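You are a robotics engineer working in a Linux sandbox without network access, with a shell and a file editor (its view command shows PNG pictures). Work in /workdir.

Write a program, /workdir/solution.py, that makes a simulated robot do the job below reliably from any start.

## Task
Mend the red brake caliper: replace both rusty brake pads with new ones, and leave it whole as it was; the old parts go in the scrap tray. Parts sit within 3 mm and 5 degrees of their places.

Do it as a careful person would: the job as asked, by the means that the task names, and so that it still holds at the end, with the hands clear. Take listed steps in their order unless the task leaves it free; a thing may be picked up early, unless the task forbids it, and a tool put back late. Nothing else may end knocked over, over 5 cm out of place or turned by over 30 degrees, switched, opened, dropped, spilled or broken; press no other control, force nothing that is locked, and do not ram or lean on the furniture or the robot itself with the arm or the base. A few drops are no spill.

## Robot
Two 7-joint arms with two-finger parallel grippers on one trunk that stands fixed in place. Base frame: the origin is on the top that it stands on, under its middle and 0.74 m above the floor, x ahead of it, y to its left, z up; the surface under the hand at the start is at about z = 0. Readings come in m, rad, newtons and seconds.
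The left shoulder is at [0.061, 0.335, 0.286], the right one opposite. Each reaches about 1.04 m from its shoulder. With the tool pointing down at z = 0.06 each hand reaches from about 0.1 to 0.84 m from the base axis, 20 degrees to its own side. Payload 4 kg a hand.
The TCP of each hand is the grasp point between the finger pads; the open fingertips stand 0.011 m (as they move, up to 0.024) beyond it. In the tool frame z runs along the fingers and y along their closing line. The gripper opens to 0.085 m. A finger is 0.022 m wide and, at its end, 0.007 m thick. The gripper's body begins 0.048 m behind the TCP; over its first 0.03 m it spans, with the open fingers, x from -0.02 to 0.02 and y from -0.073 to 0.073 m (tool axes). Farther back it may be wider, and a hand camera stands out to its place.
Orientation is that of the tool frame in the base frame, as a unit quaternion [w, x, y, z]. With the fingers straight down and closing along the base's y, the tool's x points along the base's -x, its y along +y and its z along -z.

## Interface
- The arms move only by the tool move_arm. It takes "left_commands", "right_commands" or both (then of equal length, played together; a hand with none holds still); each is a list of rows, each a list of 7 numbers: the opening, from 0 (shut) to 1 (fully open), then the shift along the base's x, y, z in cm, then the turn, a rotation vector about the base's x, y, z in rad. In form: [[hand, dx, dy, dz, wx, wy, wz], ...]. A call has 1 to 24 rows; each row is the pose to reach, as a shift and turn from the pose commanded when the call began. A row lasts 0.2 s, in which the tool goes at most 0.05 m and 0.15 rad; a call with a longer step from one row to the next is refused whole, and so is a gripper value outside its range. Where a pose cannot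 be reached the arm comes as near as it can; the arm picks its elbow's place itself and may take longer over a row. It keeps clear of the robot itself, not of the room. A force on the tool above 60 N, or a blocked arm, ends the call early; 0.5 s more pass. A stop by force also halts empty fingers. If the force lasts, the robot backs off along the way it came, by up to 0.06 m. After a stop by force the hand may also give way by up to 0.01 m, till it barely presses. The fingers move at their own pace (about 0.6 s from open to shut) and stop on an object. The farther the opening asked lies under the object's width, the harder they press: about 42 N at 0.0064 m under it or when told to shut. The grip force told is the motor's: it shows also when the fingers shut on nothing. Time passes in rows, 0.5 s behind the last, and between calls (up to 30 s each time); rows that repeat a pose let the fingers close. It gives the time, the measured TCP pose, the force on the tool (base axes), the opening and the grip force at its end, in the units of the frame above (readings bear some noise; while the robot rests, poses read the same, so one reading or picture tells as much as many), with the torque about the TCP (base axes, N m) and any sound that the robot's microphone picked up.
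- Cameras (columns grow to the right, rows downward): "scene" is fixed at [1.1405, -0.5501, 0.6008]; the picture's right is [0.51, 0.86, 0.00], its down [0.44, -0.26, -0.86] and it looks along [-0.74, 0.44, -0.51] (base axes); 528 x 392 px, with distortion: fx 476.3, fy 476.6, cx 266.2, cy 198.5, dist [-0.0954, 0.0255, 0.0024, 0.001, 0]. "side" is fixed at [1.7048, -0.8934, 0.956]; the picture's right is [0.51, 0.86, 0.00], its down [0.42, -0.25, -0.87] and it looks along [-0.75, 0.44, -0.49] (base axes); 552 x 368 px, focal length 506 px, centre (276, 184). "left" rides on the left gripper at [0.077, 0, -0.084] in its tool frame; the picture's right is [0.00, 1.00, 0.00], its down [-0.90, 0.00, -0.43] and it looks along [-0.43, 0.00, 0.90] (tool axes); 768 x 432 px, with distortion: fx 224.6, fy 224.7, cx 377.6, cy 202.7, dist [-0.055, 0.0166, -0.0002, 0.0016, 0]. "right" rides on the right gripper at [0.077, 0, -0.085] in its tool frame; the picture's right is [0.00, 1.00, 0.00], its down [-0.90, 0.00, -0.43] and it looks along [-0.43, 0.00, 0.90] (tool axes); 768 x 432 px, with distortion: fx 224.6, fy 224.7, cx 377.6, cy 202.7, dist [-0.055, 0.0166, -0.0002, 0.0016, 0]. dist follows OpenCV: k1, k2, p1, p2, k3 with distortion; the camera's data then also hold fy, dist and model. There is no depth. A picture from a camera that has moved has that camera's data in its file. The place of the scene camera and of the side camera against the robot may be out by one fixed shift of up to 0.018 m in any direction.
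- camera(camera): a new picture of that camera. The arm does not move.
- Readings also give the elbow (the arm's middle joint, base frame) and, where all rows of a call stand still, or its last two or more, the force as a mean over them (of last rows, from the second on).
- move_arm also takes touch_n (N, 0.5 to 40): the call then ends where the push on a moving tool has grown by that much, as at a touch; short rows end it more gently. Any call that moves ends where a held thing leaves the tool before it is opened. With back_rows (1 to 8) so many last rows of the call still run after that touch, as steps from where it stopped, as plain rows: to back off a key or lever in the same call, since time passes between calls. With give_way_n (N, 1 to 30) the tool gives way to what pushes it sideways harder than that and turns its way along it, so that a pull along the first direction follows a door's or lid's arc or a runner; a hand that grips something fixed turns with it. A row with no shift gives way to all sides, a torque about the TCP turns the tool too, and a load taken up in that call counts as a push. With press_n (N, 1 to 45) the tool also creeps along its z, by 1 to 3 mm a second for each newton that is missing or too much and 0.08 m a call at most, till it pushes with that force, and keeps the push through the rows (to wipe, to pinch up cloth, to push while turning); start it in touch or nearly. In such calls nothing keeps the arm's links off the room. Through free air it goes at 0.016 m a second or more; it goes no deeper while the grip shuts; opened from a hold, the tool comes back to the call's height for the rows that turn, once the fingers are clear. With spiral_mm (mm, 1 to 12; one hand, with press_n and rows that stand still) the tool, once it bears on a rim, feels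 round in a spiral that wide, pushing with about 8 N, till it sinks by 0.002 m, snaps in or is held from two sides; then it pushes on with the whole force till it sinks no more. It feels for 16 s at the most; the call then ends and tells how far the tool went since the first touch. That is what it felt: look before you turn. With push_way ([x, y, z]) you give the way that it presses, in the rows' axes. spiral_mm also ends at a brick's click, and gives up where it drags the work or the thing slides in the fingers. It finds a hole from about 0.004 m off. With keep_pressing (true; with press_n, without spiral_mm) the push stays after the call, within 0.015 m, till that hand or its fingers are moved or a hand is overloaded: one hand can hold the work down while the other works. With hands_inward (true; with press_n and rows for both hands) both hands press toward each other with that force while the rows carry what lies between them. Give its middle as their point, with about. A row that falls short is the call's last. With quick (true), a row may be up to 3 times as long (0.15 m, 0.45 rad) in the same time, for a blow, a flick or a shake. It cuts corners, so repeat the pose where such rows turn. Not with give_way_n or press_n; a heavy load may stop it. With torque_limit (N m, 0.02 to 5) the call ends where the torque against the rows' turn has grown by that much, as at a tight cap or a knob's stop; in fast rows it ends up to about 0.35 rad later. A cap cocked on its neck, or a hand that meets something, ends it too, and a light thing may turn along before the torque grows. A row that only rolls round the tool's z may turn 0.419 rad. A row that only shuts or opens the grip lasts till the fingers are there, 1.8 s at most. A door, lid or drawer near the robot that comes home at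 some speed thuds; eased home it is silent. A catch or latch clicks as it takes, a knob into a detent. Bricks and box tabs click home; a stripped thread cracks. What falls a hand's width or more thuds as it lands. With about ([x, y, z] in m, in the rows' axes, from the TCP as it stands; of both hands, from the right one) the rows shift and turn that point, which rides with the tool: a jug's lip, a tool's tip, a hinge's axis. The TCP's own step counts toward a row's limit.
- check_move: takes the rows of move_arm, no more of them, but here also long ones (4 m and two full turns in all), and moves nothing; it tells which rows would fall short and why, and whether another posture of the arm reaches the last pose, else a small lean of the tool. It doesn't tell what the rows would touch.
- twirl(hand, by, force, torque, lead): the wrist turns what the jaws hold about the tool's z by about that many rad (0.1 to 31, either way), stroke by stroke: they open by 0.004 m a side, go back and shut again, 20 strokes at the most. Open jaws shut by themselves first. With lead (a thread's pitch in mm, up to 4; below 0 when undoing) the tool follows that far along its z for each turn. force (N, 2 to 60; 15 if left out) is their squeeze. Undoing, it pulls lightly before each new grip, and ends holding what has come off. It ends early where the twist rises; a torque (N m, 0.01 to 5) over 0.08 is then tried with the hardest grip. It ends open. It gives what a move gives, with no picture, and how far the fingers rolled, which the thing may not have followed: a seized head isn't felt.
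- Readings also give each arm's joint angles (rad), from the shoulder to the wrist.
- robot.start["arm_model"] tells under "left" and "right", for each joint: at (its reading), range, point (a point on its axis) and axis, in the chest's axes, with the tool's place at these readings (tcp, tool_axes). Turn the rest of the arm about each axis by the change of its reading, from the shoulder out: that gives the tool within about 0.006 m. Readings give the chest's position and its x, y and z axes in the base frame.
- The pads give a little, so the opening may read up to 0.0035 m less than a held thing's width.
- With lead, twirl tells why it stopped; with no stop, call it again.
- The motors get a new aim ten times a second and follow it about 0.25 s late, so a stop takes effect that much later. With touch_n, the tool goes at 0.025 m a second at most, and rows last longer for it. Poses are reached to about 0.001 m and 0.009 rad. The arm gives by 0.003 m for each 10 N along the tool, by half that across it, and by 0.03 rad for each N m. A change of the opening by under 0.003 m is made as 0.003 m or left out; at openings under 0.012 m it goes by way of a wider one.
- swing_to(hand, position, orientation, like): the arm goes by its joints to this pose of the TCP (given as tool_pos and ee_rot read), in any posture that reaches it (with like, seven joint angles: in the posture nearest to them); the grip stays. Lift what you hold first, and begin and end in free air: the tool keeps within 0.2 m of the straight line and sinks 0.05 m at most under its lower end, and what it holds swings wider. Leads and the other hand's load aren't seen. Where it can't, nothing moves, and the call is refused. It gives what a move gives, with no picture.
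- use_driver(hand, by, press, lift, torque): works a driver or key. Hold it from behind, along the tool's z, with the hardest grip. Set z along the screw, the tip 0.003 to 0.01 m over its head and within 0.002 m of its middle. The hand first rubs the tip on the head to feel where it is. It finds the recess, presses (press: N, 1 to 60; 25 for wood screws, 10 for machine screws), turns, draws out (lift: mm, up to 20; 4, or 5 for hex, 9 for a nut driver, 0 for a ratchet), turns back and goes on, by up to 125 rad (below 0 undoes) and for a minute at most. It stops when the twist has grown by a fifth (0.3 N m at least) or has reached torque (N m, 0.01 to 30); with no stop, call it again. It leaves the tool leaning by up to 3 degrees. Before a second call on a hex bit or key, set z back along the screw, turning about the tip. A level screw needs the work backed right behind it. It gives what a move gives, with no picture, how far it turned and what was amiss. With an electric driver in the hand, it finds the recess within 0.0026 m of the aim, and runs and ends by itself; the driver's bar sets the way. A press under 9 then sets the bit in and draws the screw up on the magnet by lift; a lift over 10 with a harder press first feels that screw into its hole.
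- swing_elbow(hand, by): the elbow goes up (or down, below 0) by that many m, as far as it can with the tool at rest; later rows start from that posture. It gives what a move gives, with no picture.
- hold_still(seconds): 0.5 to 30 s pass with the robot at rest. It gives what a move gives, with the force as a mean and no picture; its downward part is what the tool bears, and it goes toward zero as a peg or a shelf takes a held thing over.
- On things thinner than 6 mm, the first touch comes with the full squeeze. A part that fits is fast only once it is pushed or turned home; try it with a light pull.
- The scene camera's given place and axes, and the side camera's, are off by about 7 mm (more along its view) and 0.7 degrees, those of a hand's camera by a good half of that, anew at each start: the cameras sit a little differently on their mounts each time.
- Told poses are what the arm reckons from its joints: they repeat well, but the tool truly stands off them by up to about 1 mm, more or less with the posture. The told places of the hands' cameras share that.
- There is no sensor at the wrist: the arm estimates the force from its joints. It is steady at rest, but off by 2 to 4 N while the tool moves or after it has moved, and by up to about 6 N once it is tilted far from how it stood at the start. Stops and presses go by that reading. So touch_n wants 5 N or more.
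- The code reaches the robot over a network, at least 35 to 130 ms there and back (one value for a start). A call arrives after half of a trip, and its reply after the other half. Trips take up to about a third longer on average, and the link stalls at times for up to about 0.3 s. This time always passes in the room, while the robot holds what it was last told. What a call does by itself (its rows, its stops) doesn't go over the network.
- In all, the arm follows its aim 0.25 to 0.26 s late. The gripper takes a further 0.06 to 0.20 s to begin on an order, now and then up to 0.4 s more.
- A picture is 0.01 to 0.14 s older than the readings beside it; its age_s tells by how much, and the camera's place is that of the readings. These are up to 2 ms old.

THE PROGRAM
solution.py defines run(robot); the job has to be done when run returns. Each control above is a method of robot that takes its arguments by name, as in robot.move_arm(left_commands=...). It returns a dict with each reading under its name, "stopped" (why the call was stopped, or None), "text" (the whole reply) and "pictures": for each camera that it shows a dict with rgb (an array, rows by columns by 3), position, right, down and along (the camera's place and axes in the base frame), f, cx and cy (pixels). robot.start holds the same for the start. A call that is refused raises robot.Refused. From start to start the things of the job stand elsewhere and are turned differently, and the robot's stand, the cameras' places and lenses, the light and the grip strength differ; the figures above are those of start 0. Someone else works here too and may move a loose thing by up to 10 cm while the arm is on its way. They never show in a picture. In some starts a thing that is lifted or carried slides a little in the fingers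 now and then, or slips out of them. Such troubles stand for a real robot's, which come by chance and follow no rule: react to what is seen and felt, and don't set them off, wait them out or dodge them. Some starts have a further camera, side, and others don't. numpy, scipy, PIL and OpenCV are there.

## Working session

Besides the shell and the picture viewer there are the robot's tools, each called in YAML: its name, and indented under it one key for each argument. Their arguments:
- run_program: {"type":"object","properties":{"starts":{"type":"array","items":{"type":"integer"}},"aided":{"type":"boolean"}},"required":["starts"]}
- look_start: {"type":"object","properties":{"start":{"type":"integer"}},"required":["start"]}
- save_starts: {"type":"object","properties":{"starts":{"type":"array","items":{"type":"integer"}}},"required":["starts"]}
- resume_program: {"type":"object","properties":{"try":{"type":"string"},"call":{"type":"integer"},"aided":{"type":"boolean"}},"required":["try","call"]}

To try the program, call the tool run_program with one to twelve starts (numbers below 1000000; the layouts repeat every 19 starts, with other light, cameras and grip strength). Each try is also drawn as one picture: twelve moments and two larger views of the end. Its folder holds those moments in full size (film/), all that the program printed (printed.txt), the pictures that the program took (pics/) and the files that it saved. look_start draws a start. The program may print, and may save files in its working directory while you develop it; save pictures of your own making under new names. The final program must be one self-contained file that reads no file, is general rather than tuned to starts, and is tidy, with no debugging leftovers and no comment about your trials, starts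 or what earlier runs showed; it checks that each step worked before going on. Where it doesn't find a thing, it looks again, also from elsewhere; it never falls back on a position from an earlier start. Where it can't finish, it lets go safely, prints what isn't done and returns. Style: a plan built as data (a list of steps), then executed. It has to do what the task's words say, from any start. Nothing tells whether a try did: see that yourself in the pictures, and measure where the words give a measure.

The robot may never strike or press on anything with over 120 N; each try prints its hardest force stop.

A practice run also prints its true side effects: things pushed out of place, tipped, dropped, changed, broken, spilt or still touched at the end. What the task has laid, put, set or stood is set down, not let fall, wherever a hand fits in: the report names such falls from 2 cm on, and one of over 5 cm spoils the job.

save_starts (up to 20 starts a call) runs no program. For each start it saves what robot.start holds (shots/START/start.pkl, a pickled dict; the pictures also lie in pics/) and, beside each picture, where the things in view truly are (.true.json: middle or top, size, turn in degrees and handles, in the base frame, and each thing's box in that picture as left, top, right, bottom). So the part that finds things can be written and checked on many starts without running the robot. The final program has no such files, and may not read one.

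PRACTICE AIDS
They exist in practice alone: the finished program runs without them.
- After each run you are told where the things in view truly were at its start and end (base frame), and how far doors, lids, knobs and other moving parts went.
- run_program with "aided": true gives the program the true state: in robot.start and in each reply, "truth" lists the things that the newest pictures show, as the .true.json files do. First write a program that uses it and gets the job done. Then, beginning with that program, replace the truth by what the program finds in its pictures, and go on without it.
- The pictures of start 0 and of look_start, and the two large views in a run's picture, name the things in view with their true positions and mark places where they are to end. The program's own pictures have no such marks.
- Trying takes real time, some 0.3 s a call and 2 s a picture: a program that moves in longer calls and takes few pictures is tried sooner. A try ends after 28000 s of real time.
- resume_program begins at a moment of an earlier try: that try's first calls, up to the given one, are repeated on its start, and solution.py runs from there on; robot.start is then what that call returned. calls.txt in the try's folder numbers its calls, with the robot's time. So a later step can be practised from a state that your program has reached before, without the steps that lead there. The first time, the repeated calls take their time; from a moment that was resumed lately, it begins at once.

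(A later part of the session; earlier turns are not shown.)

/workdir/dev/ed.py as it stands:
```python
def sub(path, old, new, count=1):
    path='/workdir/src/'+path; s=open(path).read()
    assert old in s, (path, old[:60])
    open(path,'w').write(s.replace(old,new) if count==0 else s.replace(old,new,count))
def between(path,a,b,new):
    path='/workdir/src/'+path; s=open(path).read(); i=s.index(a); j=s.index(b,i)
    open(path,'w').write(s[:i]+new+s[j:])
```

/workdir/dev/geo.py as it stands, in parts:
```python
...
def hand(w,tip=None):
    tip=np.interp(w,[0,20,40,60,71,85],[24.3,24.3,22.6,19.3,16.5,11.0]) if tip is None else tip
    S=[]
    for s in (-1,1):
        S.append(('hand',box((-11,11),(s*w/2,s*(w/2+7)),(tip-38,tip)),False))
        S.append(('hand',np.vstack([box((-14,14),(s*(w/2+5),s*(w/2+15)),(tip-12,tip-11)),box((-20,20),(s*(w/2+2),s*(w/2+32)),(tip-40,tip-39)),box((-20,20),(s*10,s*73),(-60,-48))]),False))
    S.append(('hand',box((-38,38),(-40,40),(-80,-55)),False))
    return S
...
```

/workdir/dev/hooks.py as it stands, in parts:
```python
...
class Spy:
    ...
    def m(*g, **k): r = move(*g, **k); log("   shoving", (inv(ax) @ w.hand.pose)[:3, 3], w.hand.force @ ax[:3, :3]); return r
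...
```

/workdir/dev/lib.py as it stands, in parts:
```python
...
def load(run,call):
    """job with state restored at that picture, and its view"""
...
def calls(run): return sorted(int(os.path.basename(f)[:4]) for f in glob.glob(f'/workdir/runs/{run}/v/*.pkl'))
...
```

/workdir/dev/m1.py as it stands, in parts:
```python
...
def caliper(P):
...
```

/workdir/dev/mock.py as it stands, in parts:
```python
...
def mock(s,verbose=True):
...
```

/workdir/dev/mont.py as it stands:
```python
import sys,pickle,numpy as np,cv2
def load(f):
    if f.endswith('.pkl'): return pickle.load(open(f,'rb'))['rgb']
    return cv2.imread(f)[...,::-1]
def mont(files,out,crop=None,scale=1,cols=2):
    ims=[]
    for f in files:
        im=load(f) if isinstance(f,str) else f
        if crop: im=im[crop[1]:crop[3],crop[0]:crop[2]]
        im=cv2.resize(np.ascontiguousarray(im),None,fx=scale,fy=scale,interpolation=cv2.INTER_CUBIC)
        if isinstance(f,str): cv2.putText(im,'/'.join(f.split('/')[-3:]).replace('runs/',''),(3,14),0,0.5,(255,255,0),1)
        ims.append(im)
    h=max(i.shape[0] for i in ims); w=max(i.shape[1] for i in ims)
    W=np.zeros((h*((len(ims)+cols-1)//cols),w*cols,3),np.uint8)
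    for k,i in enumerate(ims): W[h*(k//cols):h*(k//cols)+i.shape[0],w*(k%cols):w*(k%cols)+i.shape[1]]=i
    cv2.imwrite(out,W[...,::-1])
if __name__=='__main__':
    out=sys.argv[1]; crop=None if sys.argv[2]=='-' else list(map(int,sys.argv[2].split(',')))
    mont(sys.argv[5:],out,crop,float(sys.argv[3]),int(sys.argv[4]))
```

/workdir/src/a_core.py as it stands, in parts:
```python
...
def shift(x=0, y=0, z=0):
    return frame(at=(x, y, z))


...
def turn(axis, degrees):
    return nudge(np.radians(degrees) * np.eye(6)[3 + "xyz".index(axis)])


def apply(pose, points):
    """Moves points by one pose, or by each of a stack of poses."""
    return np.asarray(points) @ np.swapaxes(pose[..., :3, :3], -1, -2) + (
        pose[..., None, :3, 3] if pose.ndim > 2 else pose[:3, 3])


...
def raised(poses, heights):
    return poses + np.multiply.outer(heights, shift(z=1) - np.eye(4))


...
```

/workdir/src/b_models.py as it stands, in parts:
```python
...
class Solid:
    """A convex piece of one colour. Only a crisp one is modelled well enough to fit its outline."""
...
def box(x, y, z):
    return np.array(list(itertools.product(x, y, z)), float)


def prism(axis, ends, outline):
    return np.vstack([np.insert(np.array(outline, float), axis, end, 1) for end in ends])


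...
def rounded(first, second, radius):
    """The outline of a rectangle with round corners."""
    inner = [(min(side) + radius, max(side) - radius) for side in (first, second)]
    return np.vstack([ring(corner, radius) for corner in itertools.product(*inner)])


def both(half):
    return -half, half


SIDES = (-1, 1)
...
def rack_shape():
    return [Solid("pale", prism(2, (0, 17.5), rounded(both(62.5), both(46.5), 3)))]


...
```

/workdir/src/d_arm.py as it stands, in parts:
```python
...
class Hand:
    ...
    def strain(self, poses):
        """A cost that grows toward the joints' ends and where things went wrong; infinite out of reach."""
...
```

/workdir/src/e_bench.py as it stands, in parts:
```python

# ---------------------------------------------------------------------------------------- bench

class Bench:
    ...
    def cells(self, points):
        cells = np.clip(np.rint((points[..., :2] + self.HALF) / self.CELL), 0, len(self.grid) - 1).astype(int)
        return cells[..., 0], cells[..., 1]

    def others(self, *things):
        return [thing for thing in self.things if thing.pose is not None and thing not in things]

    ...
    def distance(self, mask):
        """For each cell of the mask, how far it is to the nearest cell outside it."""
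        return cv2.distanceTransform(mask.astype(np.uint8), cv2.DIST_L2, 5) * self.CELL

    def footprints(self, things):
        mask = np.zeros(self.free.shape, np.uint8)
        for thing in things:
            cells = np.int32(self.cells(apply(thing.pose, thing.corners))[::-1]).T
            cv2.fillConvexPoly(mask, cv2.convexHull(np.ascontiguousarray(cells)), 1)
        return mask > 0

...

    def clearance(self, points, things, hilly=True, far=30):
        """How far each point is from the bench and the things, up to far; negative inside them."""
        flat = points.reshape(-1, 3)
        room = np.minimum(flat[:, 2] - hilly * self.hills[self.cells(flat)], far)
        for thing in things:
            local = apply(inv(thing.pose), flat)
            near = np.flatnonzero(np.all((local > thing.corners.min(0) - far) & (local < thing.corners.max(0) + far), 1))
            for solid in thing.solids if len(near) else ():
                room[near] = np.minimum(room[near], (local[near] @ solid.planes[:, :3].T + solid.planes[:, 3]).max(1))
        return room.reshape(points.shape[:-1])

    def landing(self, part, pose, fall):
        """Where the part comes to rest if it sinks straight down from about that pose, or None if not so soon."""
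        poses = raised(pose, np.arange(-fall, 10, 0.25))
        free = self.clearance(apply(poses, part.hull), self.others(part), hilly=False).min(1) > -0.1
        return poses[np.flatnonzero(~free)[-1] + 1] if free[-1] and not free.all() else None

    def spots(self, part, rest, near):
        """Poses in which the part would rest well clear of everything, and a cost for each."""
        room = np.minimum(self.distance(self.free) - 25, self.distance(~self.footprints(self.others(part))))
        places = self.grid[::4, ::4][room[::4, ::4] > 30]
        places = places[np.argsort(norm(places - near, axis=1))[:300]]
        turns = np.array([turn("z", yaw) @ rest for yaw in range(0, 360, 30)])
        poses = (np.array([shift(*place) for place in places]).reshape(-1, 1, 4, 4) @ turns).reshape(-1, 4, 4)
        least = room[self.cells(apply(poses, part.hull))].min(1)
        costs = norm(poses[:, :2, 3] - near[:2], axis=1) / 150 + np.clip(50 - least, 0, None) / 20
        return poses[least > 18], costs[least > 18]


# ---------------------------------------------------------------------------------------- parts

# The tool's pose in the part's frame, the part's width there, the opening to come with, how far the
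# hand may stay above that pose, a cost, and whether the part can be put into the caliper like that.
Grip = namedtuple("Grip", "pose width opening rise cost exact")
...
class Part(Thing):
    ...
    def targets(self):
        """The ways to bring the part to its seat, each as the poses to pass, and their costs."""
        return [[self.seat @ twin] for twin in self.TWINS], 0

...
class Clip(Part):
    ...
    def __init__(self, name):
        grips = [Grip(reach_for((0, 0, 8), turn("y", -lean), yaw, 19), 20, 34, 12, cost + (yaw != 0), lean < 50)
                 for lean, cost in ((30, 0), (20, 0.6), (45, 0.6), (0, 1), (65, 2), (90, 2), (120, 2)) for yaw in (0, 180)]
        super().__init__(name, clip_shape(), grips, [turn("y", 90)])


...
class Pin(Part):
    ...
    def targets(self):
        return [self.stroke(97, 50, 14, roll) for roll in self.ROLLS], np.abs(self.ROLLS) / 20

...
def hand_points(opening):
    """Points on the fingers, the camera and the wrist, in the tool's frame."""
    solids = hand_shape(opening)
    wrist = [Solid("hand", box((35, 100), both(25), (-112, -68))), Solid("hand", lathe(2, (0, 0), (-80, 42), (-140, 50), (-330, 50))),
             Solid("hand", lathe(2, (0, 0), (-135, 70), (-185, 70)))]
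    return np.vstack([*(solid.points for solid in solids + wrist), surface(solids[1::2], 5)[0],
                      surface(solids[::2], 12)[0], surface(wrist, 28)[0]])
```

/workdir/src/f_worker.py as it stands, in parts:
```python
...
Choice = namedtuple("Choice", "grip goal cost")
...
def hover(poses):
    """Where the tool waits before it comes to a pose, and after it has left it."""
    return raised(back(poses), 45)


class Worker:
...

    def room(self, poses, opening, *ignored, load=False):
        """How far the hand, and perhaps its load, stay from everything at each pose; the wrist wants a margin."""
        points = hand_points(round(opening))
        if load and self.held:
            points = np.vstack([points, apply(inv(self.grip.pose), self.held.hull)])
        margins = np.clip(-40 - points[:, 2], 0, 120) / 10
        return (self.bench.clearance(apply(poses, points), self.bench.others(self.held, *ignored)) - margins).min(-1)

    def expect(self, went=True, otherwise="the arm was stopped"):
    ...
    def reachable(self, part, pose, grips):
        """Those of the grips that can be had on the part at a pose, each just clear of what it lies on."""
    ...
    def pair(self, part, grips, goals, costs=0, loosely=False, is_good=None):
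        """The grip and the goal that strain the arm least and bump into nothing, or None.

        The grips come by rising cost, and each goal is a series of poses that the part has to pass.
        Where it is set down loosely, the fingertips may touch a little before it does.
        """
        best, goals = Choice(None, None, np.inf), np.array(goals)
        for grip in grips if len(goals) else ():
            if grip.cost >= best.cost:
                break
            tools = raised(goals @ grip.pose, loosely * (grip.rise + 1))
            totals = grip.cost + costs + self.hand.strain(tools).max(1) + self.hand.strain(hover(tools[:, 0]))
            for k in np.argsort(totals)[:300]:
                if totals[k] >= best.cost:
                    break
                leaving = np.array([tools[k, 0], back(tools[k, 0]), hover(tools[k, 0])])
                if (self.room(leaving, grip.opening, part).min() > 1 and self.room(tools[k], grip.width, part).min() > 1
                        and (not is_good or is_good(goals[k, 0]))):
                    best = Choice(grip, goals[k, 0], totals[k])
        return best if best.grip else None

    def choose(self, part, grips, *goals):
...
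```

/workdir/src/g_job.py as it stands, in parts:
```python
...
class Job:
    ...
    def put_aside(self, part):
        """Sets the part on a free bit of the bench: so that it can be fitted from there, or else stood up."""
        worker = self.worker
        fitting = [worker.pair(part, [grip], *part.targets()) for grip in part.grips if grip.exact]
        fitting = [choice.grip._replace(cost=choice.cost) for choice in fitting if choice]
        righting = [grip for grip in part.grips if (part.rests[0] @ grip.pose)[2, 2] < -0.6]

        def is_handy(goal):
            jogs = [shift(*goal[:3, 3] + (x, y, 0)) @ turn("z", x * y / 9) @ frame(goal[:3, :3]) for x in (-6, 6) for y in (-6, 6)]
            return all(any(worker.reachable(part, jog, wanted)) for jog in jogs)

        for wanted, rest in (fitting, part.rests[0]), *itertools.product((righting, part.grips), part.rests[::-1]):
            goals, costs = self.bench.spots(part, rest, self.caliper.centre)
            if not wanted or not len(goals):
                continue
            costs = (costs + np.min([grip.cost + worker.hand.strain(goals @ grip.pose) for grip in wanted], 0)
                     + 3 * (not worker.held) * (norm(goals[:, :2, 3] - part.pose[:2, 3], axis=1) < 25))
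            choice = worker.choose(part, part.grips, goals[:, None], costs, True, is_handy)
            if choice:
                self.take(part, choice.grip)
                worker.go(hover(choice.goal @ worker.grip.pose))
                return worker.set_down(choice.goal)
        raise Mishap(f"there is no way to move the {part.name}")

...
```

```bash
cd /workdir && cat > /tmp/t.py <<'EOF'
exec(open('/workdir/dev/lib.py').read())
np.set_printoptions(precision=1)
job,v=load('025_start6',calls('025_start6')[8]); w=job.worker; p=job.parts['clip']; print(p.centre)
for g in p.grips:
    T=p.pose@g.pose; F=p.rests[0]@g.pose; F2=p.rests[0]@turn('z',180)@g.pose
    pts=hand_points(34); mar=np.clip(-40-pts[:,2],0,120)/10
    fl=raised(F,13); z=apply(fl,pts)[:,2]
    print('z',T[:3,2],'x',T[:3,0],'c',g.cost,'strain %.1f %.1f'%(w.hand.strain(T),w.hand.strain(hover(T))),'room %.1f'%w.room(T,g.opening,p),'flat: toolz %.1f'%F[2,2],'min z %.1f %.1f'%(z.min(),(z-mar).min()),pts[(z-mar).argmin()])
EOF
python3 /tmp/t.py; grep -E "choose|grasped" runs/025_start6/log.txt | sed -n '1,2p;$p' | sed -E 's/ +/ /g' | cut -c1-200
```

```text
[570.3 134.5 106. ]
z [-0.5  0.  -0.9] x [ 0.9 -0.  -0.5] c 0 strain 1.0 inf room 5.2 flat: toolz -0.5 min z 4.4 4.4 [-11.  -17.   23.1]
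z [ 0.5 -0.  -0.9] x [-0.9  0.  -0.5] c 0 strain 0.0 0.0 room 1.4 flat: toolz 0.5 min z -201.8 -213.8 [  50.    0. -330.]
z [-0.5  0.  -0.9] x [-0.9  0.   0.5] c 1 strain 1.6 inf room 6.7 flat: toolz -0.5 min z -27.1 -29.9 [100. -25. -68.]
z [ 0.5 -0.  -0.9] x [ 0.9 -0.   0.5] c 1 strain 0.0 0.0 room 1.4 flat: toolz 0.5 min z -201.8 -213.8 [ -50.    0. -330.]
z [-0.3  0.  -0.9] x [ 0.9 -0.  -0.3] c 0.6 strain 0.0 0.3 room 5.9 flat: toolz -0.3 min z 2.9 -6.6 [ -70.    0. -135.]
z [ 0.3 -0.  -0.9] x [-0.9  0.  -0.3] c 0.6 strain 0.0 0.0 room 2.8 flat: toolz 0.3 min z -150.3 -162.3 [  50.    0. -330.]
z [-0.3  0.  -0.9] x [-0.9  0.   0.3] c 1.6 strain 0.7 0.9 room 6.8 flat: toolz -0.3 min z -48.2 -51.0 [100. -25. -68.]
z [ 0.3 -0.  -0.9] x [ 0.9 -0.   0.3] c 1.6 strain 0.0 0.0 room 2.8 flat: toolz 0.3 min z -150.3 -162.3 [ -50.    0. -330.]
z [-0.7  0.  -0.7] x [ 0.7 -0.  -0.7] c 0.6 strain inf inf room 3.5 flat: toolz -0.7 min z 5.3 5.3 [-11.  -17.   23.1]
z [ 0.7 -0.  -0.7] x [-0.7  0.  -0.7] c 0.6 strain 0.3 0.0 room -0.0 flat: toolz 0.7 min z -266.1 -278.1 [  50.    0. -330.]
z [-0.7  0.  -0.7] x [-0.7  0.   0.7] c 1.6 strain inf inf room 4.6 flat: toolz -0.7 min z 5.3 4.0 [100. -25. -68.]
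z [ 0.7 -0.  -0.7] x [ 0.7 -0.   0.7] c 1.6 strain 0.0 0.0 room -0.0 flat: toolz 0.7 min z -266.1 -278.1 [ -50.    0. -330.]
z [-0.  0. -1.] x [ 1. -0. -0.] c 1 strain 0.0 0.0 room 4.9 flat: toolz -0.0 min z -54.0 -66.0 [ -70.    0. -185.]
z [ 0. -0. -1.] x [-1.  0. -0.] c 1 strain 0.5 0.5 room 4.9 flat: toolz 0.0 min z -84.0 -91.2 [ 100.  -25. -112.]
z [ 0. -0. -1.] x [-1.  0. -0.] c 2 strain 0.5 0.5 room 4.9 flat: toolz 0.0 min z -84.0 -91.2 [ 100.  -25. -112.]
z [-0.  0. -1.] x [ 1. -0. -0.] c 2 strain 0.0 0.0 room 4.9 flat: toolz -0.0 min z -54.0 -66.0 [ -70.    0. -185.]
z [-0.9  0.  -0.4] x [ 0.4 -0.  -0.9] c 2 strain inf inf room 1.9 flat: toolz -0.9 min z 7.6 7.6 [-11.  -17.   23.1]
z [ 0.9 -0.  -0.4] x [-0.4  0.  -0.9] c 2 strain inf inf room 0.9 flat: toolz 0.9 min z -321.4 -333.4 [  50.    0. -330.]
z [-0.9  0.  -0.4] x [-0.4  0.   0.9] c 3 strain inf inf room 1.8 flat: toolz -0.9 min z 7.6 7.6 [ 11.  -17.   23.1]
z [ 0.9 -0.  -0.4] x [ 0.4 -0.   0.9] c 3 strain 0.3 0.6 room 0.9 flat: toolz 0.9 min z -321.4 -333.4 [ -50.    0. -330.]
z [-1.  0.  0.] x [-0.  0. -1.] c 2 strain inf inf room -12.8 flat: toolz -1.0 min z 11.9 11.9 [ -9.8 -20.   23.1]
z [ 1. -0.  0.] x [ 0. -0. -1.] c 2 strain 1.2 1.4 room -8.8 flat: toolz 1.0 min z -333.0 -345.0 [  50.    0. -330.]
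z [-1.  0. -0.] x [-0.  0.  1.] c 3 strain inf inf room -10.3 flat: toolz -1.0 min z 11.9 11.9 [ -9.8 -20.   23.1]
z [ 1. -0. -0.] x [ 0. -0.  1.] c 3 strain 0.6 1.0 room -7.4 flat: toolz 1.0 min z -333.0 -345.0 [  50.    0. -330.]
z [-0.9  0.   0.5] x [-0.5  0.  -0.9] c 2 strain inf inf room -115.8 flat: toolz -0.9 min z 6.9 6.9 [ 11.  -17.   23.1]
z [ 0.9 -0.   0.5] x [ 0.5 -0.  -0.9] c 2 strain inf inf room -115.8 flat: toolz 0.9 min z -311.2 -323.2 [ -50.    0. -330.]
z [-0.9  0.   0.5] x [ 0.5 -0.   0.9] c 3 strain inf inf room -115.8 flat: toolz -0.9 min z 6.9 6.9 [-11.   17.   23.1]
z [ 0.9 -0.   0.5] x [-0.5  0.   0.9] c 3 strain inf inf room -115.8 flat: toolz 0.9 min z -311.2 -323.2 [  50.    0. -330.]
 28 78.8 choose grip [-6.5 0. 25.9] [ 3.4 -0. -9.4] w 20 cost 0.89 goal [700. 280. 3.] tool z [ 9.4 -0. -3.4] q [-0.2 1.2 0. 2.1 -0.1 -1.4 -0. ]
 38 97.8 grasped clip [577.2 134.4 131.8] w 20.10 q [-0.2 1. -0.3 0.9 0.1 1.6 -0.4]
 708 1319.1 grasped clip [674. 280.2 21.8] w 20.10 q [-0.1 1.2 -0.1 2.1 -0.1 -1.4 0.1]
```

```bash
cd /workdir && cat > /tmp/p1.py <<'EOF'
exec(open('/workdir/dev/ed.py').read())
sub('f_worker.py','''        return (self.bench.clearance(apply(poses, points), self.bench.others(self.held, *ignored)) - margins).min(-1)
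''','''        return self.bench.clearance(apply(poses, points), self.bench.others(self.held, *ignored), margins).min(-1)
''')
between('e_bench.py','    def clearance(self','    def landing(','''    def clearance(self, points, things, margins=0, hilly=True, far=40):
        """How far each point is from the bench and, less its margin, from the things; negative inside them."""
        flat = points.reshape(-1, 3)
        room = np.full(len(flat), float(far))
        for thing in things:
            local = apply(inv(thing.pose), flat)
            near = np.flatnonzero(np.all((local > thing.corners.min(0) - far) & (local < thing.corners.max(0) + far), 1))
            for solid in thing.solids if len(near) else ():
                room[near] = np.minimum(room[near], (local[near] @ solid.planes[:, :3].T + solid.planes[:, 3]).max(1))
        return np.minimum(room.reshape(points.shape[:-1]) - margins, points[..., 2] - hilly * self.hills[self.cells(points)])

''')
between('e_bench.py','    def spots(self','# ------------------------------','''    def spots(self, part, rest, near):
        """Poses in which the part would rest well clear of everything, and a cost for each."""
        openness = self.distance(self.free)
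        room = np.minimum(openness - 25, self.distance(~self.footprints(self.others(part))))
        places = self.grid[::4, ::4][room[::4, ::4] > 30]
        ways = np.linspace(places, near, 16)[:12]
        costs = norm(ways[0, :, :2] - near[:2], axis=1) / 150 + np.clip(130 - openness[self.cells(ways)].min(0), 0, None) / 50
        best = np.argsort(costs)[:300]
        turns = np.array([turn("z", yaw) @ rest for yaw in range(0, 360, 30)])
        poses = (np.array([shift(*place) for place in places[best]]).reshape(-1, 1, 4, 4) @ turns).reshape(-1, 4, 4)
        least = room[self.cells(apply(poses, part.hull))].min(1)
        costs = np.repeat(costs[best], len(turns)) + np.clip(50 - least, 0, None) / 20
        return poses[least > 18], costs[least > 18]


''')
sub('b_models.py','''    return [Solid("pale", prism(2, (0, 17.5), rounded(both(62.5), both(46.5), 3)))]
''','''    return [Solid("pale", prism(2, (0, 17.5), rounded(both(62.5), both(46.5), 3))),
            *(Solid("slot", box((s * 21, s * 43), both(42), (17, 17.6)), crisp=False) for s in SIDES)]
''')
EOF
python3 /tmp/p1.py; grep -n "^# ---" src/e_bench.py; (timeout 250 python3 -u dev/mock.py v 1 3 6 2 4 5 > /tmp/a.txt 2>&1 & timeout 250 python3 -u dev/mock.py v 15 7 8 9 10 12 > /tmp/b.txt 2>&1; wait); cat /tmp/a.txt /tmp/b.txt | grep -E -A1 "pull the|^start|UNREACH|mast|GIVE" | grep -Ev "^--|pull the" | uniq -c | sed -E 's/ +/ /g' | cut -c1-130
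```

```text
3:# ---------------------------------------------------------------------------------------- bench
104:# ---------------------------------------------------------------------------------------- parts
 1 grip [-9.5 0. 24.5] w 20 c 0.6 z [ 0. -0.5 -0.9] goal [260. 460. 3.] z [ 0. 0.9 -0.5] strain 0.1 0.9s
 1 start 1 rows 3309 cpu 13
 1 grip [-9.5 0. 24.5] w 20 c 0.1 z [ 0.5 0. -0.9] goal [ 880. -240. 3.] z [ 0.8 -0.4 -0.5] strain 0.0 1.2s
 1 start 3 rows 2799 cpu 7
 1 grip [-6.5 0. 25.9] w 20 c 0.9 z [-0.3 0. -0.9] goal [820. 280. 3.] z [ 0.9 -0. -0.3] strain 0.0 2.5s
 1 start 6 rows 2843 cpu 10
 1 grip [-9.5 0. 24.5] w 20 c 0.1 z [ 0.5 0. -0.9] goal [ 760. -260. 3.] z [ 0.9 -0. -0.5] strain 0.0 0.8s
 1 start 2 rows 2774 cpu 7
 1 grip [-9.5 0. 24.5] w 20 c 0.1 z [ 0.5 0. -0.9] goal [780. 40. 3.] z [ 0.7 0.4 -0.5] strain 0.0 1.5s
 1 start 4 rows 2793 cpu 7
 1 none
 1 start 5 rows 2678 cpu 16
 1 grip [-9.5 0. 24.5] w 20 c 0.6 z [ 0. -0.5 -0.9] goal [ 480. -480. 3.] z [ 0.4 -0.8 -0.5] strain 0.0 0.5s
 1 mast/hill -27.749077867221217 [153.7 202. 130.1]
 1 grip [ 7.5 0. 57. ] w 15 c 0.0 z [-0. -0. -1.] goal [165. -44. 40.] z [-0. -0. -1.] strain 0.1 0.0s
 1 mast/hill -13.314916605922008 [165. -9.9 160.5]
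 1 start 15 rows 3326 cpu 13
 1 grip [-9.5 0. 24.5] w 20 c 0.1 z [ 0.5 0. -0.9] goal [ 640. -300. 3.] z [-0. -0.9 -0.5] strain 0.0 2.4s
 1 start 7 rows 2803 cpu 8
 1 grip [-6.5 0. 25.9] w 20 c 0.9 z [-0.3 0. -0.9] goal [820. 280. 3.] z [ 0.9 -0. -0.3] strain 0.0 2.9s
 1 start 8 rows 2880 cpu 10
 1 grip [-6.5 0. 25.9] w 20 c 0.9 z [-0.3 0. -0.9] goal [820. 280. 3.] z [ 0.9 -0. -0.3] strain 0.0 2.5s
 1 UNREACHABLE [796.1 150.3 238.2] [-0.3 1.2 0. 0. 0.1 1.7 1.6]
 1 grip [ 7.5 0. 57. ] w 15 c 0.0 z [-0. 0. -1.] goal [556. 135. 40.] z [ 0. 0. -1.] strain 0.0 0.0s
 1 start 9 rows 2868 cpu 10
 1 grip [-9.5 0. 24.5] w 20 c 0.1 z [ 0.5 0. -0.9] goal [ 760. -280. 3.] z [ 0.9 -0. -0.5] strain 0.0 2.5s
 1 start 10 rows 2683 cpu 8
 1 none
 1 start 12 rows 2852 cpu 15
```

```bash
cd /workdir && cat /tmp/a.txt /tmp/b.txt | sed -E 's/ +/ /g' | cut -c1-120 | awk '/^pull the/{n=0; buf=""} {buf=buf"\n"$0} /^start (5|12|15) /{print buf}' | grep -E -A4 "^pull|^snap|^fit the sec" | grep -Ev "^(draw|put the|push|--)|w (11|6|14|0) "
```

```text
pull the clip off
 none
 grip [-9.5 0. 24.5] w 20 c 0.1 z [ 0.5 0. -0.9] goal [920. -80. 3.] z [ 0.7 0.4 -0.5] strain 0.0 1.1s
 views 0
fit the second new pad
 grip [ 7.5 1.5 56.9] w 15 c 0.4 z [ 0. -0.1 -1. ] goal [ 444. -135. 40.] z [ 0. -0.1 -1. ] strain 0.0 0.0s
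snap the clip on
 views 0
 grip [-20.5 0. 24.5] w 20 c 0.0 z [ 0.8 0.4 -0.5] goal [ 429. -135. 106.] z [ 0.5 -0. -0.9] strain 0.2 0.1s
start 5 rows 2678 cpu 16

pull the clip off
 grip [-9.5 0. 24.5] w 20 c 0.6 z [ 0. -0.5 -0.9] goal [ 480. -480. 3.] z [ 0.4 -0.8 -0.5] strain 0.0 0.5s
fit the second new pad
 none
 grip [ 7.5 3.5 56.6] w 15 c 1.0 z [-0.2 -0. -1. ] goal [ 413.5 -303.8 0. ] z [ 0.1 -0.2 -1. ] strain 0.0 0.5s
 mast/hill -27.749077867221217 [153.7 202. 130.1]
 grip [ 7.5 0. 57. ] w 15 c 0.0 z [-0. -0. -1.] goal [165. -44. 40.] z [-0. -0. -1.] strain 0.1 0.0s
snap the clip on
 grip [-20.5 0. 24.5] w 20 c 0.2 z [ 0.4 -0.8 -0.5] goal [165. -29. 106.] z [ 0. -0.5 -0.9] strain 0.3 0.1s
 mast/hill -13.314916605922008 [165. -9.9 160.5]
start 15 rows 3326 cpu 13

pull the clip off
 none
 grip [-6.5 0. 25.9] w 20 c 0.9 z [-0.3 0. -0.9] goal [680. 280. 3.] z [ 0.9 -0. -0.3] strain 0.0 1.7s
fit the second new pad
 none
 grip [ 6.4 0. 40.6] w 76 c 1.5 z [ 0.3 -0. -0.9] goal [540. 287.5 0. ] z [ 0. 0.3 -0.9] strain 0.0 0.2s
 grip [ 7.5 0. 57. ] w 15 c 0.0 z [ 0. 0. -1.] goal [556. 135. 40.] z [ 0. 0. -1.] strain 0.0 0.0s
snap the clip on
 grip [-18.5 0. 25.9] w 20 c 0.7 z [ 0.9 -0. -0.3] goal [571. 135. 106.] z [ 0.3 -0. -0.9] strain 0.0 0.1s
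start 12 rows 2852 cpu 15
```

```bash
cd /workdir && cat > /tmp/p1.py <<'EOF'
exec(open('/workdir/dev/ed.py').read())
sub('f_worker.py','def room(self, poses, opening, *ignored, load=False):','def room(self, poses, opening, *ignored, load=False, roughly=False):')
sub('f_worker.py','points = hand_points(round(opening))\n','points = hand_points(round(opening))[::12 if roughly else 1]\n')
sub('f_worker.py','''            for k in np.argsort(totals)[:300]:
                if totals[k] >= best.cost:
                    break
                leaving''','''            order = np.argsort(totals)[:(totals < best.cost).sum()]
            for k in order[self.room(tools[order, 0], grip.width, part, roughly=True) > 1][:200]:
                leaving''')
sub('f_worker.py','''                    best = Choice(grip, goals[k, 0], totals[k])
''','''                    best = Choice(grip, goals[k, 0], totals[k])
                    break
''')
sub('e_bench.py','''    def spots(self, part, rest, near):
        """Poses in which the part would rest well clear of everything, and a cost for each."""''','''    def spots(self, part, rest, near, shoulder):
        """Poses in easy reach in which the part would rest well clear of everything, and a cost for each."""''')
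sub('e_bench.py','''        places = self.grid[::4, ::4][room[::4, ::4] > 30]
''','''        places = self.grid[::4, ::4][((room > 30) & (norm(self.grid[..., :2] - shoulder[:2], axis=-1) < 760))[::4, ::4]]
''')
sub('e_bench.py','best = np.argsort(costs)[:300]','best = np.argsort(costs)[:500]')
sub('g_job.py','self.bench.spots(part, rest, self.caliper.centre)','self.bench.spots(part, rest, self.caliper.centre, worker.hand.shoulder)')
EOF
python3 /tmp/p1.py; (timeout 250 python3 -u dev/mock.py v 1 3 6 2 4 5 > /tmp/a.txt 2>&1 & timeout 250 python3 -u dev/mock.py v 15 7 8 9 10 12 > /tmp/b.txt 2>&1; wait); cat /tmp/a.txt /tmp/b.txt | grep -E -A1 "pull the|^start|UNREACH|mast|GIVE|views|none|Error" | grep -Ev "^--|pull the|^draw" | uniq -c | sed -E 's/ +/ /g' | cut -c1-130
```

```text
 1 grip [-9.5 0. 24.5] w 20 c 0.6 z [ 0. -0.5 -0.9] goal [ 500. -420. 3.] z [ 0.7 0.4 -0.5] strain 0.0 0.9s
 1 none
 1 grip [ 7.5 3.5 56.6] w 15 c 1.0 z [-0.2 -0. -1. ] goal [246.5 303.8 0. ] z [-0.1 0.2 -1. ] strain 0.1 0.5s
 1 start 1 rows 3493 cpu 14
 1 grip [-9.5 0. 24.5] w 20 c 0.1 z [ 0.5 0. -0.9] goal [ 740. -280. 3.] z [ 0.9 -0. -0.5] strain 0.0 1.1s
 1 start 3 rows 2666 cpu 8
 1 grip [-6.5 0. 25.9] w 20 c 0.9 z [-0.3 0. -0.9] goal [360. 100. 3.] z [ 0.5 0.8 -0.3] strain 0.9 1.4s
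 1 none
 1 grip [ 6.4 0. 40.6] w 76 c 1.5 z [ 0.3 -0. -0.9] goal [540. 287.5 0. ] z [ 0. 0.3 -0.9] strain 0.0 0.2s
 1 start 6 rows 2789 cpu 10
 1 grip [-9.5 0. 24.5] w 20 c 0.1 z [ 0.5 0. -0.9] goal [ 760. -260. 3.] z [ 0.9 -0. -0.5] strain 0.0 0.8s
 1 start 2 rows 2785 cpu 7
 1 grip [-9.5 0. 24.5] w 20 c 0.1 z [ 0.5 0. -0.9] goal [580. 20. 3.] z [-0.4 0.7 -0.5] strain 0.0 1.0s
 1 start 4 rows 2673 cpu 9
 72 none
 1 start 5 rows 937 cpu 69
 1 grip [-9.5 0. 24.5] w 20 c 0.6 z [ 0. -0.5 -0.9] goal [ 480. -480. 3.] z [ 0.4 -0.8 -0.5] strain 0.0 0.7s
 1 none
 1 grip [ 7.5 3.5 56.6] w 15 c 1.0 z [-0.2 -0. -1. ] goal [ 413.5 -303.8 0. ] z [ 0.1 -0.2 -1. ] strain 0.0 0.6s
 1 mast/hill -27.749077867221217 [153.7 202. 130.1]
 1 grip [ 7.5 0. 57. ] w 15 c 0.0 z [-0. -0. -1.] goal [165. -44. 40.] z [-0. -0. -1.] strain 0.1 0.0s
 1 mast/hill -13.314916605922008 [165. -9.9 160.5]
 1 start 15 rows 3326 cpu 14
 1 grip [-9.5 0. 24.5] w 20 c 0.1 z [ 0.5 0. -0.9] goal [ 640. -300. 3.] z [-0. -0.9 -0.5] strain 0.0 1.1s
 1 start 7 rows 2764 cpu 8
 1 grip [-6.5 0. 25.9] w 20 c 0.9 z [-0.3 0. -0.9] goal [360. 40. 3.] z [ 0.5 0.8 -0.3] strain 0.6 1.2s
 1 UNREACHABLE [398.3 37. 271.3] [-1. 0.9 0. 0.9 0.5 2.1 -1.7]
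 1 none
 1 grip [ 6.4 0. 40.6] w 76 c 1.5 z [ 0.3 -0. -0.9] goal [273.5 16.2 0. ] z [-0.3 -0.2 -0.9] strain 0.0 0.3s
 1 none
 1 grip [-20.5 -0. 24.5] w 20 c 1.1 z [ 0.4 0.8 -0.5] goal [360. -20. 3.] z [-0. -0.9 -0.5] strain 0.0 1.4s
 1 none
 1 grip [-20.5 0. 24.5] w 20 c 0.0 z [-0. -0.9 -0.5] goal [340. -40. 3.] z [-0. -0.9 -0.5] strain 0.0 4.9s
 1 none
 1 grip [-20.5 0. 24.5] w 20 c 0.2 z [-0. -0.9 -0.5] goal [360. -20. 3.] z [-0. -0.9 -0.5] strain 0.0 1.1s
 1 none
 1 grip [-20.5 0. 24.5] w 20 c 0.0 z [-0. -0.9 -0.5] goal [340. -40. 3.] z [-0. -0.9 -0.5] strain 0.0 4.9s
 1 none
 1 grip [-20.5 0. 24.5] w 20 c 0.2 z [-0. -0.9 -0.5] goal [360. -20. 3.] z [-0. -0.9 -0.5] strain 0.0 1.5s
 1 none
 1 grip [-20.5 0. 24.5] w 20 c 0.0 z [-0. -0.9 -0.5] goal [340. -40. 3.] z [-0. -0.9 -0.5] strain 0.0 4.8s
 1 none
 1 grip [-20.5 0. 24.5] w 20 c 0.2 z [-0. -0.9 -0.5] goal [360. -20. 3.] z [-0. -0.9 -0.5] strain 0.0 1.5s
 1 none
 1 grip [-20.5 0. 24.5] w 20 c 0.0 z [-0. -0.9 -0.5] goal [340. -40. 3.] z [-0. -0.9 -0.5] strain 0.0 4.6s
 1 none
 1 grip [-20.5 0. 24.5] w 20 c 0.2 z [-0. -0.9 -0.5] goal [360. -20. 3.] z [-0. -0.9 -0.5] strain 0.0 1.5s
 1 none
 1 grip [-20.5 0. 24.5] w 20 c 0.0 z [-0. -0.9 -0.5] goal [340. -40. 3.] z [-0. -0.9 -0.5] strain 0.0 4.6s
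 1 none
 1 grip [-20.5 0. 24.5] w 20 c 0.2 z [-0. -0.9 -0.5] goal [360. -20. 3.] z [-0. -0.9 -0.5] strain 0.0 1.1s
 1 none
 1 grip [-20.5 0. 24.5] w 20 c 0.0 z [-0. -0.9 -0.5] goal [340. -40. 3.] z [-0. -0.9 -0.5] strain 0.0 4.6s
 1 none
 1 grip [-20.5 0. 24.5] w 20 c 0.2 z [-0. -0.9 -0.5] goal [360. -20. 3.] z [-0. -0.9 -0.5] strain 0.0 1.1s
 1 none
 1 grip [-20.5 0. 24.5] w 20 c 0.0 z [-0. -0.9 -0.5] goal [340. -40. 3.] z [-0. -0.9 -0.5] strain 0.0 4.5s
 1 none
 1 grip [-20.5 0. 24.5] w 20 c 0.2 z [-0. -0.9 -0.5] goal [360. -20. 3.] z [-0. -0.9 -0.5] strain 0.0 1.3s
 1 none
 1 grip [-20.5 0. 24.5] w 20 c 0.0 z [-0. -0.9 -0.5] goal [340. -40. 3.] z [-0. -0.9 -0.5] strain 0.0 4.4s
 1 none
 1 grip [-20.5 0. 24.5] w 20 c 0.2 z [-0. -0.9 -0.5] goal [360. -20. 3.] z [-0. -0.9 -0.5] strain 0.0 1.3s
 1 none
 1 grip [-20.5 0. 24.5] w 20 c 0.0 z [-0. -0.9 -0.5] goal [340. -40. 3.] z [-0. -0.9 -0.5] strain 0.0 4.9s
 1 none
 1 grip [-20.5 0. 24.5] w 20 c 0.2 z [-0. -0.9 -0.5] goal [360. -20. 3.] z [-0. -0.9 -0.5] strain 0.0 1.1s
 1 none
 1 grip [-20.5 0. 24.5] w 20 c 0.0 z [-0. -0.9 -0.5] goal [340. -40. 3.] z [-0. -0.9 -0.5] strain 0.0 4.9s
 1 none
 1 grip [-20.5 0. 24.5] w 20 c 0.2 z [-0. -0.9 -0.5] goal [360. -20. 3.] z [-0. -0.9 -0.5] strain 0.0 0.9s
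 1 none
 1 grip [-20.5 0. 24.5] w 20 c 0.0 z [-0. -0.9 -0.5] goal [340. -40. 3.] z [-0. -0.9 -0.5] strain 0.0 3.6s
 1 none
 1 grip [-20.5 0. 24.5] w 20 c 0.2 z [-0. -0.9 -0.5] goal [360. -20. 3.] z [-0. -0.9 -0.5] strain 0.0 0.9s
 1 none
 1 grip [-20.5 0. 24.5] w 20 c 0.0 z [-0. -0.9 -0.5] goal [340. -40. 3.] z [-0. -0.9 -0.5] strain 0.0 3.5s
 1 GIVE UP snap the clip on the clip did not stay in place
 1 start 8 rows 6586 cpu 109
 1 grip [-6.5 0. 25.9] w 20 c 0.9 z [-0.3 0. -0.9] goal [360. 80. 3.] z [ 0.5 0.8 -0.3] strain 0.8 1.0s
 1 UNREACHABLE [400.6 63.7 284.4] [-0.9 0.9 0. 1. 0.5 2.1 -1.6]
 1 none
 1 grip [ 6.4 0. 40.6] w 76 c 1.5 z [ 0.3 -0. -0.9] goal [520. 287.5 0. ] z [ 0. 0.3 -0.9] strain 0.0 0.2s
 1 UNREACHABLE [796.1 150.3 238.2] [-0.3 1.2 0. 0. 0.1 1.7 1.6]
 1 grip [ 7.5 0. 57. ] w 15 c 0.0 z [-0. 0. -1.] goal [556. 135. 40.] z [ 0. 0. -1.] strain 0.0 0.0s
 1 start 9 rows 2859 cpu 6
 1 grip [-9.5 0. 24.5] w 20 c 0.1 z [ 0.5 0. -0.9] goal [ 760. -280. 3.] z [ 0.9 -0. -0.5] strain 0.0 0.9s
 1 start 10 rows 2683 cpu 6
 1 grip [-6.5 0. 25.9] w 20 c 0.9 z [-0.3 0. -0.9] goal [320. 80. 3.] z [ 0.5 0.8 -0.3] strain 1.1 1.4s
 1 UNREACHABLE [360.9 50.1 315.1] [-1. 0.8 0. 1. 0.5 2.1 -1.8]
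 1 none
 1 grip [ 6.4 0. 40.6] w 76 c 1.5 z [ 0.3 -0. -0.9] goal [540. 287.5 0. ] z [ 0. 0.3 -0.9] strain 0.0 0.2s
 1 start 12 rows 2836 cpu 7
```

```bash
cd /workdir && cat > /tmp/p1.py <<'EOF'
exec(open('/workdir/dev/ed.py').read())
sub('e_bench.py','turns = np.array([turn("z", yaw) @ rest for yaw in range(0, 360, 30)])','turns = np.array([turn("z", yaw) @ rest @ twin for yaw in range(0, 360, 30) for twin in part.TWINS])')
sub('e_bench.py','yaw, 19), 20, 34, 12,','yaw, 19), 20, 28, 12,')
sub('e_bench.py','((30, 0), (20, 0.6), (45, 0.6),','((30, 0), (20, 0.8), (45, 0.4),')
sub('e_bench.py','< 760))[::4, ::4]]','< 800))[::4, ::4]]')
sub('g_job.py','''            return all(any(worker.reachable(part, jog, wanted)) for jog in jogs)
''','''            grips = (worker.reachable(part, jog, wanted) for jog in jogs)
            return all(worker.pair(part, some, *part.targets()) if wanted is fitting else any(some) for some in grips)
''')
EOF
python3 /tmp/p1.py; cat > dev/mockall.sh <<'EOF'
#!/bin/bash
cd /workdir
(timeout 400 python3 -u dev/mock.py v 1 3 6 2 4 5 > /tmp/a.txt 2>&1 & timeout 400 python3 -u dev/mock.py v 15 7 8 9 10 12 > /tmp/b.txt 2>&1; wait)
cat /tmp/a.txt /tmp/b.txt | grep -E "w 20 |^start|UNREACH|mast|GIVE|views|none|Error" | uniq -c | sed -E 's/ +/ /g' | cut -c1-115 | awk '{n++} /start/{n=0} n<9'
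EOF
chmod +x dev/mockall.sh; dev/mockall.sh
```

```text
 1 grip [-9.5 0. 24.5] w 20 c 0.6 z [ 0. -0.5 -0.9] goal [ 500. -420. 3.] z [ 0.7 0.4 -0.5] strain 0.0 1.3s
 1 none
 1 grip [-20.5 0. 24.5] w 20 c 0.1 z [ 0.7 0.4 -0.5] goal [165. -29. 106.] z [ 0. -0.5 -0.9] strain 0.3 0.0s
 1 start 1 rows 3492 cpu 16
 1 grip [ 9.5 0. 24.5] w 20 c 0.0 z [-0.5 0. -0.9] goal [ 820. -280. 3.] z [ 0.9 0. -0.5] strain 0.0 1.6s
 1 grip [21.5 -0. 24.5] w 20 c 0.0 z [ 0.9 0. -0.5] goal [ 429. -135. 106.] z [ 0.5 -0. -0.9] strain 0.2 0.0s
 1 start 3 rows 2687 cpu 9
 1 grip [ 9.5 0. 24.5] w 20 c 0.0 z [ 0.5 -0. -0.9] goal [340. 80. 3.] z [ 0.4 0.7 -0.5] strain 0.8 6.2s
 1 none
 1 grip [18.5 0. 25.9] w 20 c 2.6 z [ 0.5 0.8 -0.3] goal [571. 135. 106.] z [ 0.3 -0. -0.9] strain 0.0 0.1s
 1 start 6 rows 2800 cpu 15
 1 grip [ 9.5 0. 24.5] w 20 c 0.0 z [-0.5 0. -0.9] goal [ 760. -260. 3.] z [ 0.9 0. -0.5] strain 0.0 1.3s
 1 grip [20.5 -0. 24.5] w 20 c 0.0 z [ 0.9 0. -0.5] goal [ 429. -135. 106.] z [ 0.5 -0. -0.9] strain 0.2 0.0s
 1 start 2 rows 2750 cpu 9
 1 grip [ 9.5 0. 24.5] w 20 c 0.0 z [-0.5 0. -0.9] goal [740. 80. 3.] z [ 0.7 0.4 -0.5] strain 0.0 2.7s
 1 UNREACHABLE [727.9 76.1 165.8] [ 0.6 1.3 0. 0. -0.1 1.6 -2.3]
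 1 grip [20.5 -0. 24.5] w 20 c 0.0 z [ 0.8 0.4 -0.5] goal [ 429. -135. 106.] z [ 0.5 -0. -0.9] strain 0.2 0.0s
 1 start 4 rows 2717 cpu 10
 72 none
 1 GIVE UP pull the clip off there is no way to move the clip
 1 start 5 rows 937 cpu 107
 1 grip [-9.5 0. 24.5] w 20 c 0.6 z [ 0. -0.5 -0.9] goal [ 480. -480. 3.] z [ 0.4 -0.8 -0.5] strain 0.0 1.1s
 1 none
 1 mast/hill -27.749077867221217 [153.7 202. 130.1]
 1 grip [-20.5 0. 24.5] w 20 c 0.2 z [ 0.4 -0.8 -0.5] goal [165. -29. 106.] z [ 0. -0.5 -0.9] strain 0.3 0.0s
 1 mast/hill -13.174033563010823 [165. -9.7 160.5]
 1 start 15 rows 3332 cpu 16
 1 grip [ 9.5 0. 24.5] w 20 c 0.0 z [-0.5 0. -0.9] goal [ 640. -300. 3.] z [ 0. -0.9 -0.5] strain 0.0 2.5s
 1 grip [20.5 0. 24.5] w 20 c 0.0 z [-0. -0.9 -0.5] goal [ 429. -135. 106.] z [ 0.5 -0. -0.9] strain 0.2 0.0s
 1 start 7 rows 2764 cpu 10
 1 grip [ 9.5 0. 24.5] w 20 c 0.0 z [ 0.5 -0. -0.9] goal [360. 60. 3.] z [ 0.4 0.7 -0.5] strain 0.6 7.2s
 1 none
 1 grip [18.5 -0. 25.9] w 20 c 2.2 z [ 0.5 0.8 -0.3] goal [571. 135. 106.] z [ 0.3 -0. -0.9] strain 0.0 0.1s
 1 start 8 rows 2814 cpu 16
 1 grip [ 9.5 0. 24.5] w 20 c 0.0 z [ 0.5 -0. -0.9] goal [360. 80. 3.] z [ 0.4 0.7 -0.5] strain 0.7 4.4s
 1 none
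 1 UNREACHABLE [796.1 150.3 238.2] [-0.3 1.2 0. 0. 0.1 1.7 1.6]
 1 grip [18.5 -0. 25.9] w 20 c 2.3 z [ 0.5 0.8 -0.3] goal [571. 135. 106.] z [ 0.3 -0. -0.9] strain 0.0 0.1s
 1 start 9 rows 2826 cpu 13
 1 grip [ 9.5 0. 24.5] w 20 c 0.0 z [-0.5 0. -0.9] goal [ 760. -280. 3.] z [ 0.9 0. -0.5] strain 0.0 2.0s
 1 grip [20.5 0. 24.5] w 20 c 0.0 z [ 0.9 0. -0.5] goal [ 429. -135. 106.] z [ 0.5 -0. -0.9] strain 0.2 0.0s
 1 start 10 rows 2673 cpu 9
 1 none
 1 grip [-6.5 0. 25.9] w 20 c 1.1 z [-0.3 0. -0.9] goal [680. 280. 3.] z [ 0.9 -0. -0.3] strain 0.0 0.6s
 1 none
 1 grip [-18.5 0. 25.9] w 20 c 0.9 z [ 0.9 -0. -0.3] goal [571. 135. 106.] z [ 0.3 -0. -0.9] strain 0.0 0.1s
 1 start 12 rows 2855 cpu 69
```

```bash
cd /workdir && cat > /tmp/t.py <<'EOF'
src=open('/workdir/dev/mock.py').read().split("if __name__")[0]
exec(src)
PLAN=[]
from PIL import Image
ims=[]
for s in (5,12):
    job=mock(s,False); w=job.worker; p=job.parts['clip']; b=job.bench
    for g in p.grips:
        if not g.exact or g.cost>0.9: continue
        T=p.pose@g.pose; F=p.rests[0]@g.pose
        line='seat z %s strain %.1f %.1f room %.1f %.1f'%(T[:3,2],w.hand.strain(T),w.hand.strain(hover(T)),w.room(T,g.width,p),w.room(T,g.opening,p))
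        for r in (8,11):
            T2=p.pose@shift(-r*np.sign(-g.pose[0,3]))@g.pose; line+=' | raised %d: strain %.1f %.1f room %.1f %.1f'%(r,w.hand.strain(T2),w.hand.strain(hover(T2)),w.room(T2,g.width,p),w.room(T2,g.opening,p))
        print(s,line)
    im=np.dstack([np.uint8(b.hills*0.8),np.uint8(b.free*90),np.uint8(b.wood*90)]).copy(); im=cv2.resize(im,None,fx=2,fy=2,interpolation=cv2.INTER_NEAREST)
    px=lambda p:tuple(int(x) for x in ((p[1]+1100)/2.5,(p[0]+1100)/2.5))
    for th in b.others():
        P=np.array([px(p) for p in apply(th.pose,th.corners)]); cv2.polylines(im,[cv2.convexHull(P)],True,(255,255,255),1)
    ims.append(im[380:850,200:680])
Image.fromarray(np.hstack(ims)).save('/tmp/m.png')
EOF
python3 /tmp/t.py
```

```text
start 5 rows 1 cpu 0
5 seat z [ 0.5  0.  -0.9] strain 0.1 0.0 room 6.7 5.3 | raised 8: strain 0.1 0.0 room 9.4 7.7 | raised 11: strain 0.2 0.0 room 10.1 9.5
5 seat z [-0.5  0.  -0.9] strain 0.0 0.0 room 5.1 2.6 | raised 8: strain 0.0 0.0 room 2.3 -0.2 | raised 11: strain 0.0 0.0 room 2.3 -0.3
5 seat z [ 0.3  0.  -0.9] strain 0.0 0.0 room 7.6 6.1 | raised 8: strain 0.0 0.0 room 9.1 8.0 | raised 11: strain 0.0 0.0 room 10.5 9.2
5 seat z [-0.3  0.  -0.9] strain 0.0 0.0 room 5.8 3.8 | raised 8: strain 0.0 0.0 room 3.0 1.1 | raised 11: strain 0.0 0.0 room 3.0 1.1
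5 seat z [ 0.7  0.  -0.7] strain inf 1.0 room 5.6 4.8 | raised 8: strain inf inf room 8.7 8.1 | raised 11: strain inf inf room 10.1 8.7
5 seat z [-0.7  0.  -0.7] strain 0.3 inf room 4.3 1.4 | raised 8: strain 0.4 inf room 2.4 1.4 | raised 11: strain 0.4 inf room 2.1 -0.5
start 12 rows 1 cpu 0
12 seat z [-0.5  0.  -0.9] strain 1.0 inf room 6.7 5.3 | raised 8: strain inf inf room 9.4 7.7 | raised 11: strain inf inf room 10.1 9.5
12 seat z [ 0.5 -0.  -0.9] strain 0.0 0.0 room 5.1 2.6 | raised 8: strain 0.0 0.0 room 2.3 -0.2 | raised 11: strain 0.0 0.0 room 2.3 -0.3
12 seat z [-0.3  0.  -0.9] strain 0.0 0.3 room 7.6 6.1 | raised 8: strain 0.0 0.4 room 9.1 8.0 | raised 11: strain 0.0 0.5 room 10.5 9.2
12 seat z [ 0.3 -0.  -0.9] strain 0.0 0.0 room 5.8 3.8 | raised 8: strain 0.0 0.0 room 3.0 1.1 | raised 11: strain 0.0 0.0 room 3.0 1.1
12 seat z [-0.7  0.  -0.7] strain inf inf room 5.6 4.8 | raised 8: strain inf inf room 8.7 8.1 | raised 11: strain inf inf room 10.1 8.7
12 seat z [ 0.7 -0.  -0.7] strain 0.3 0.0 room 4.3 1.4 | raised 8: strain 0.4 0.0 room 2.4 1.4 | raised 11: strain 0.4 0.0 room 2.1 -0.5
```

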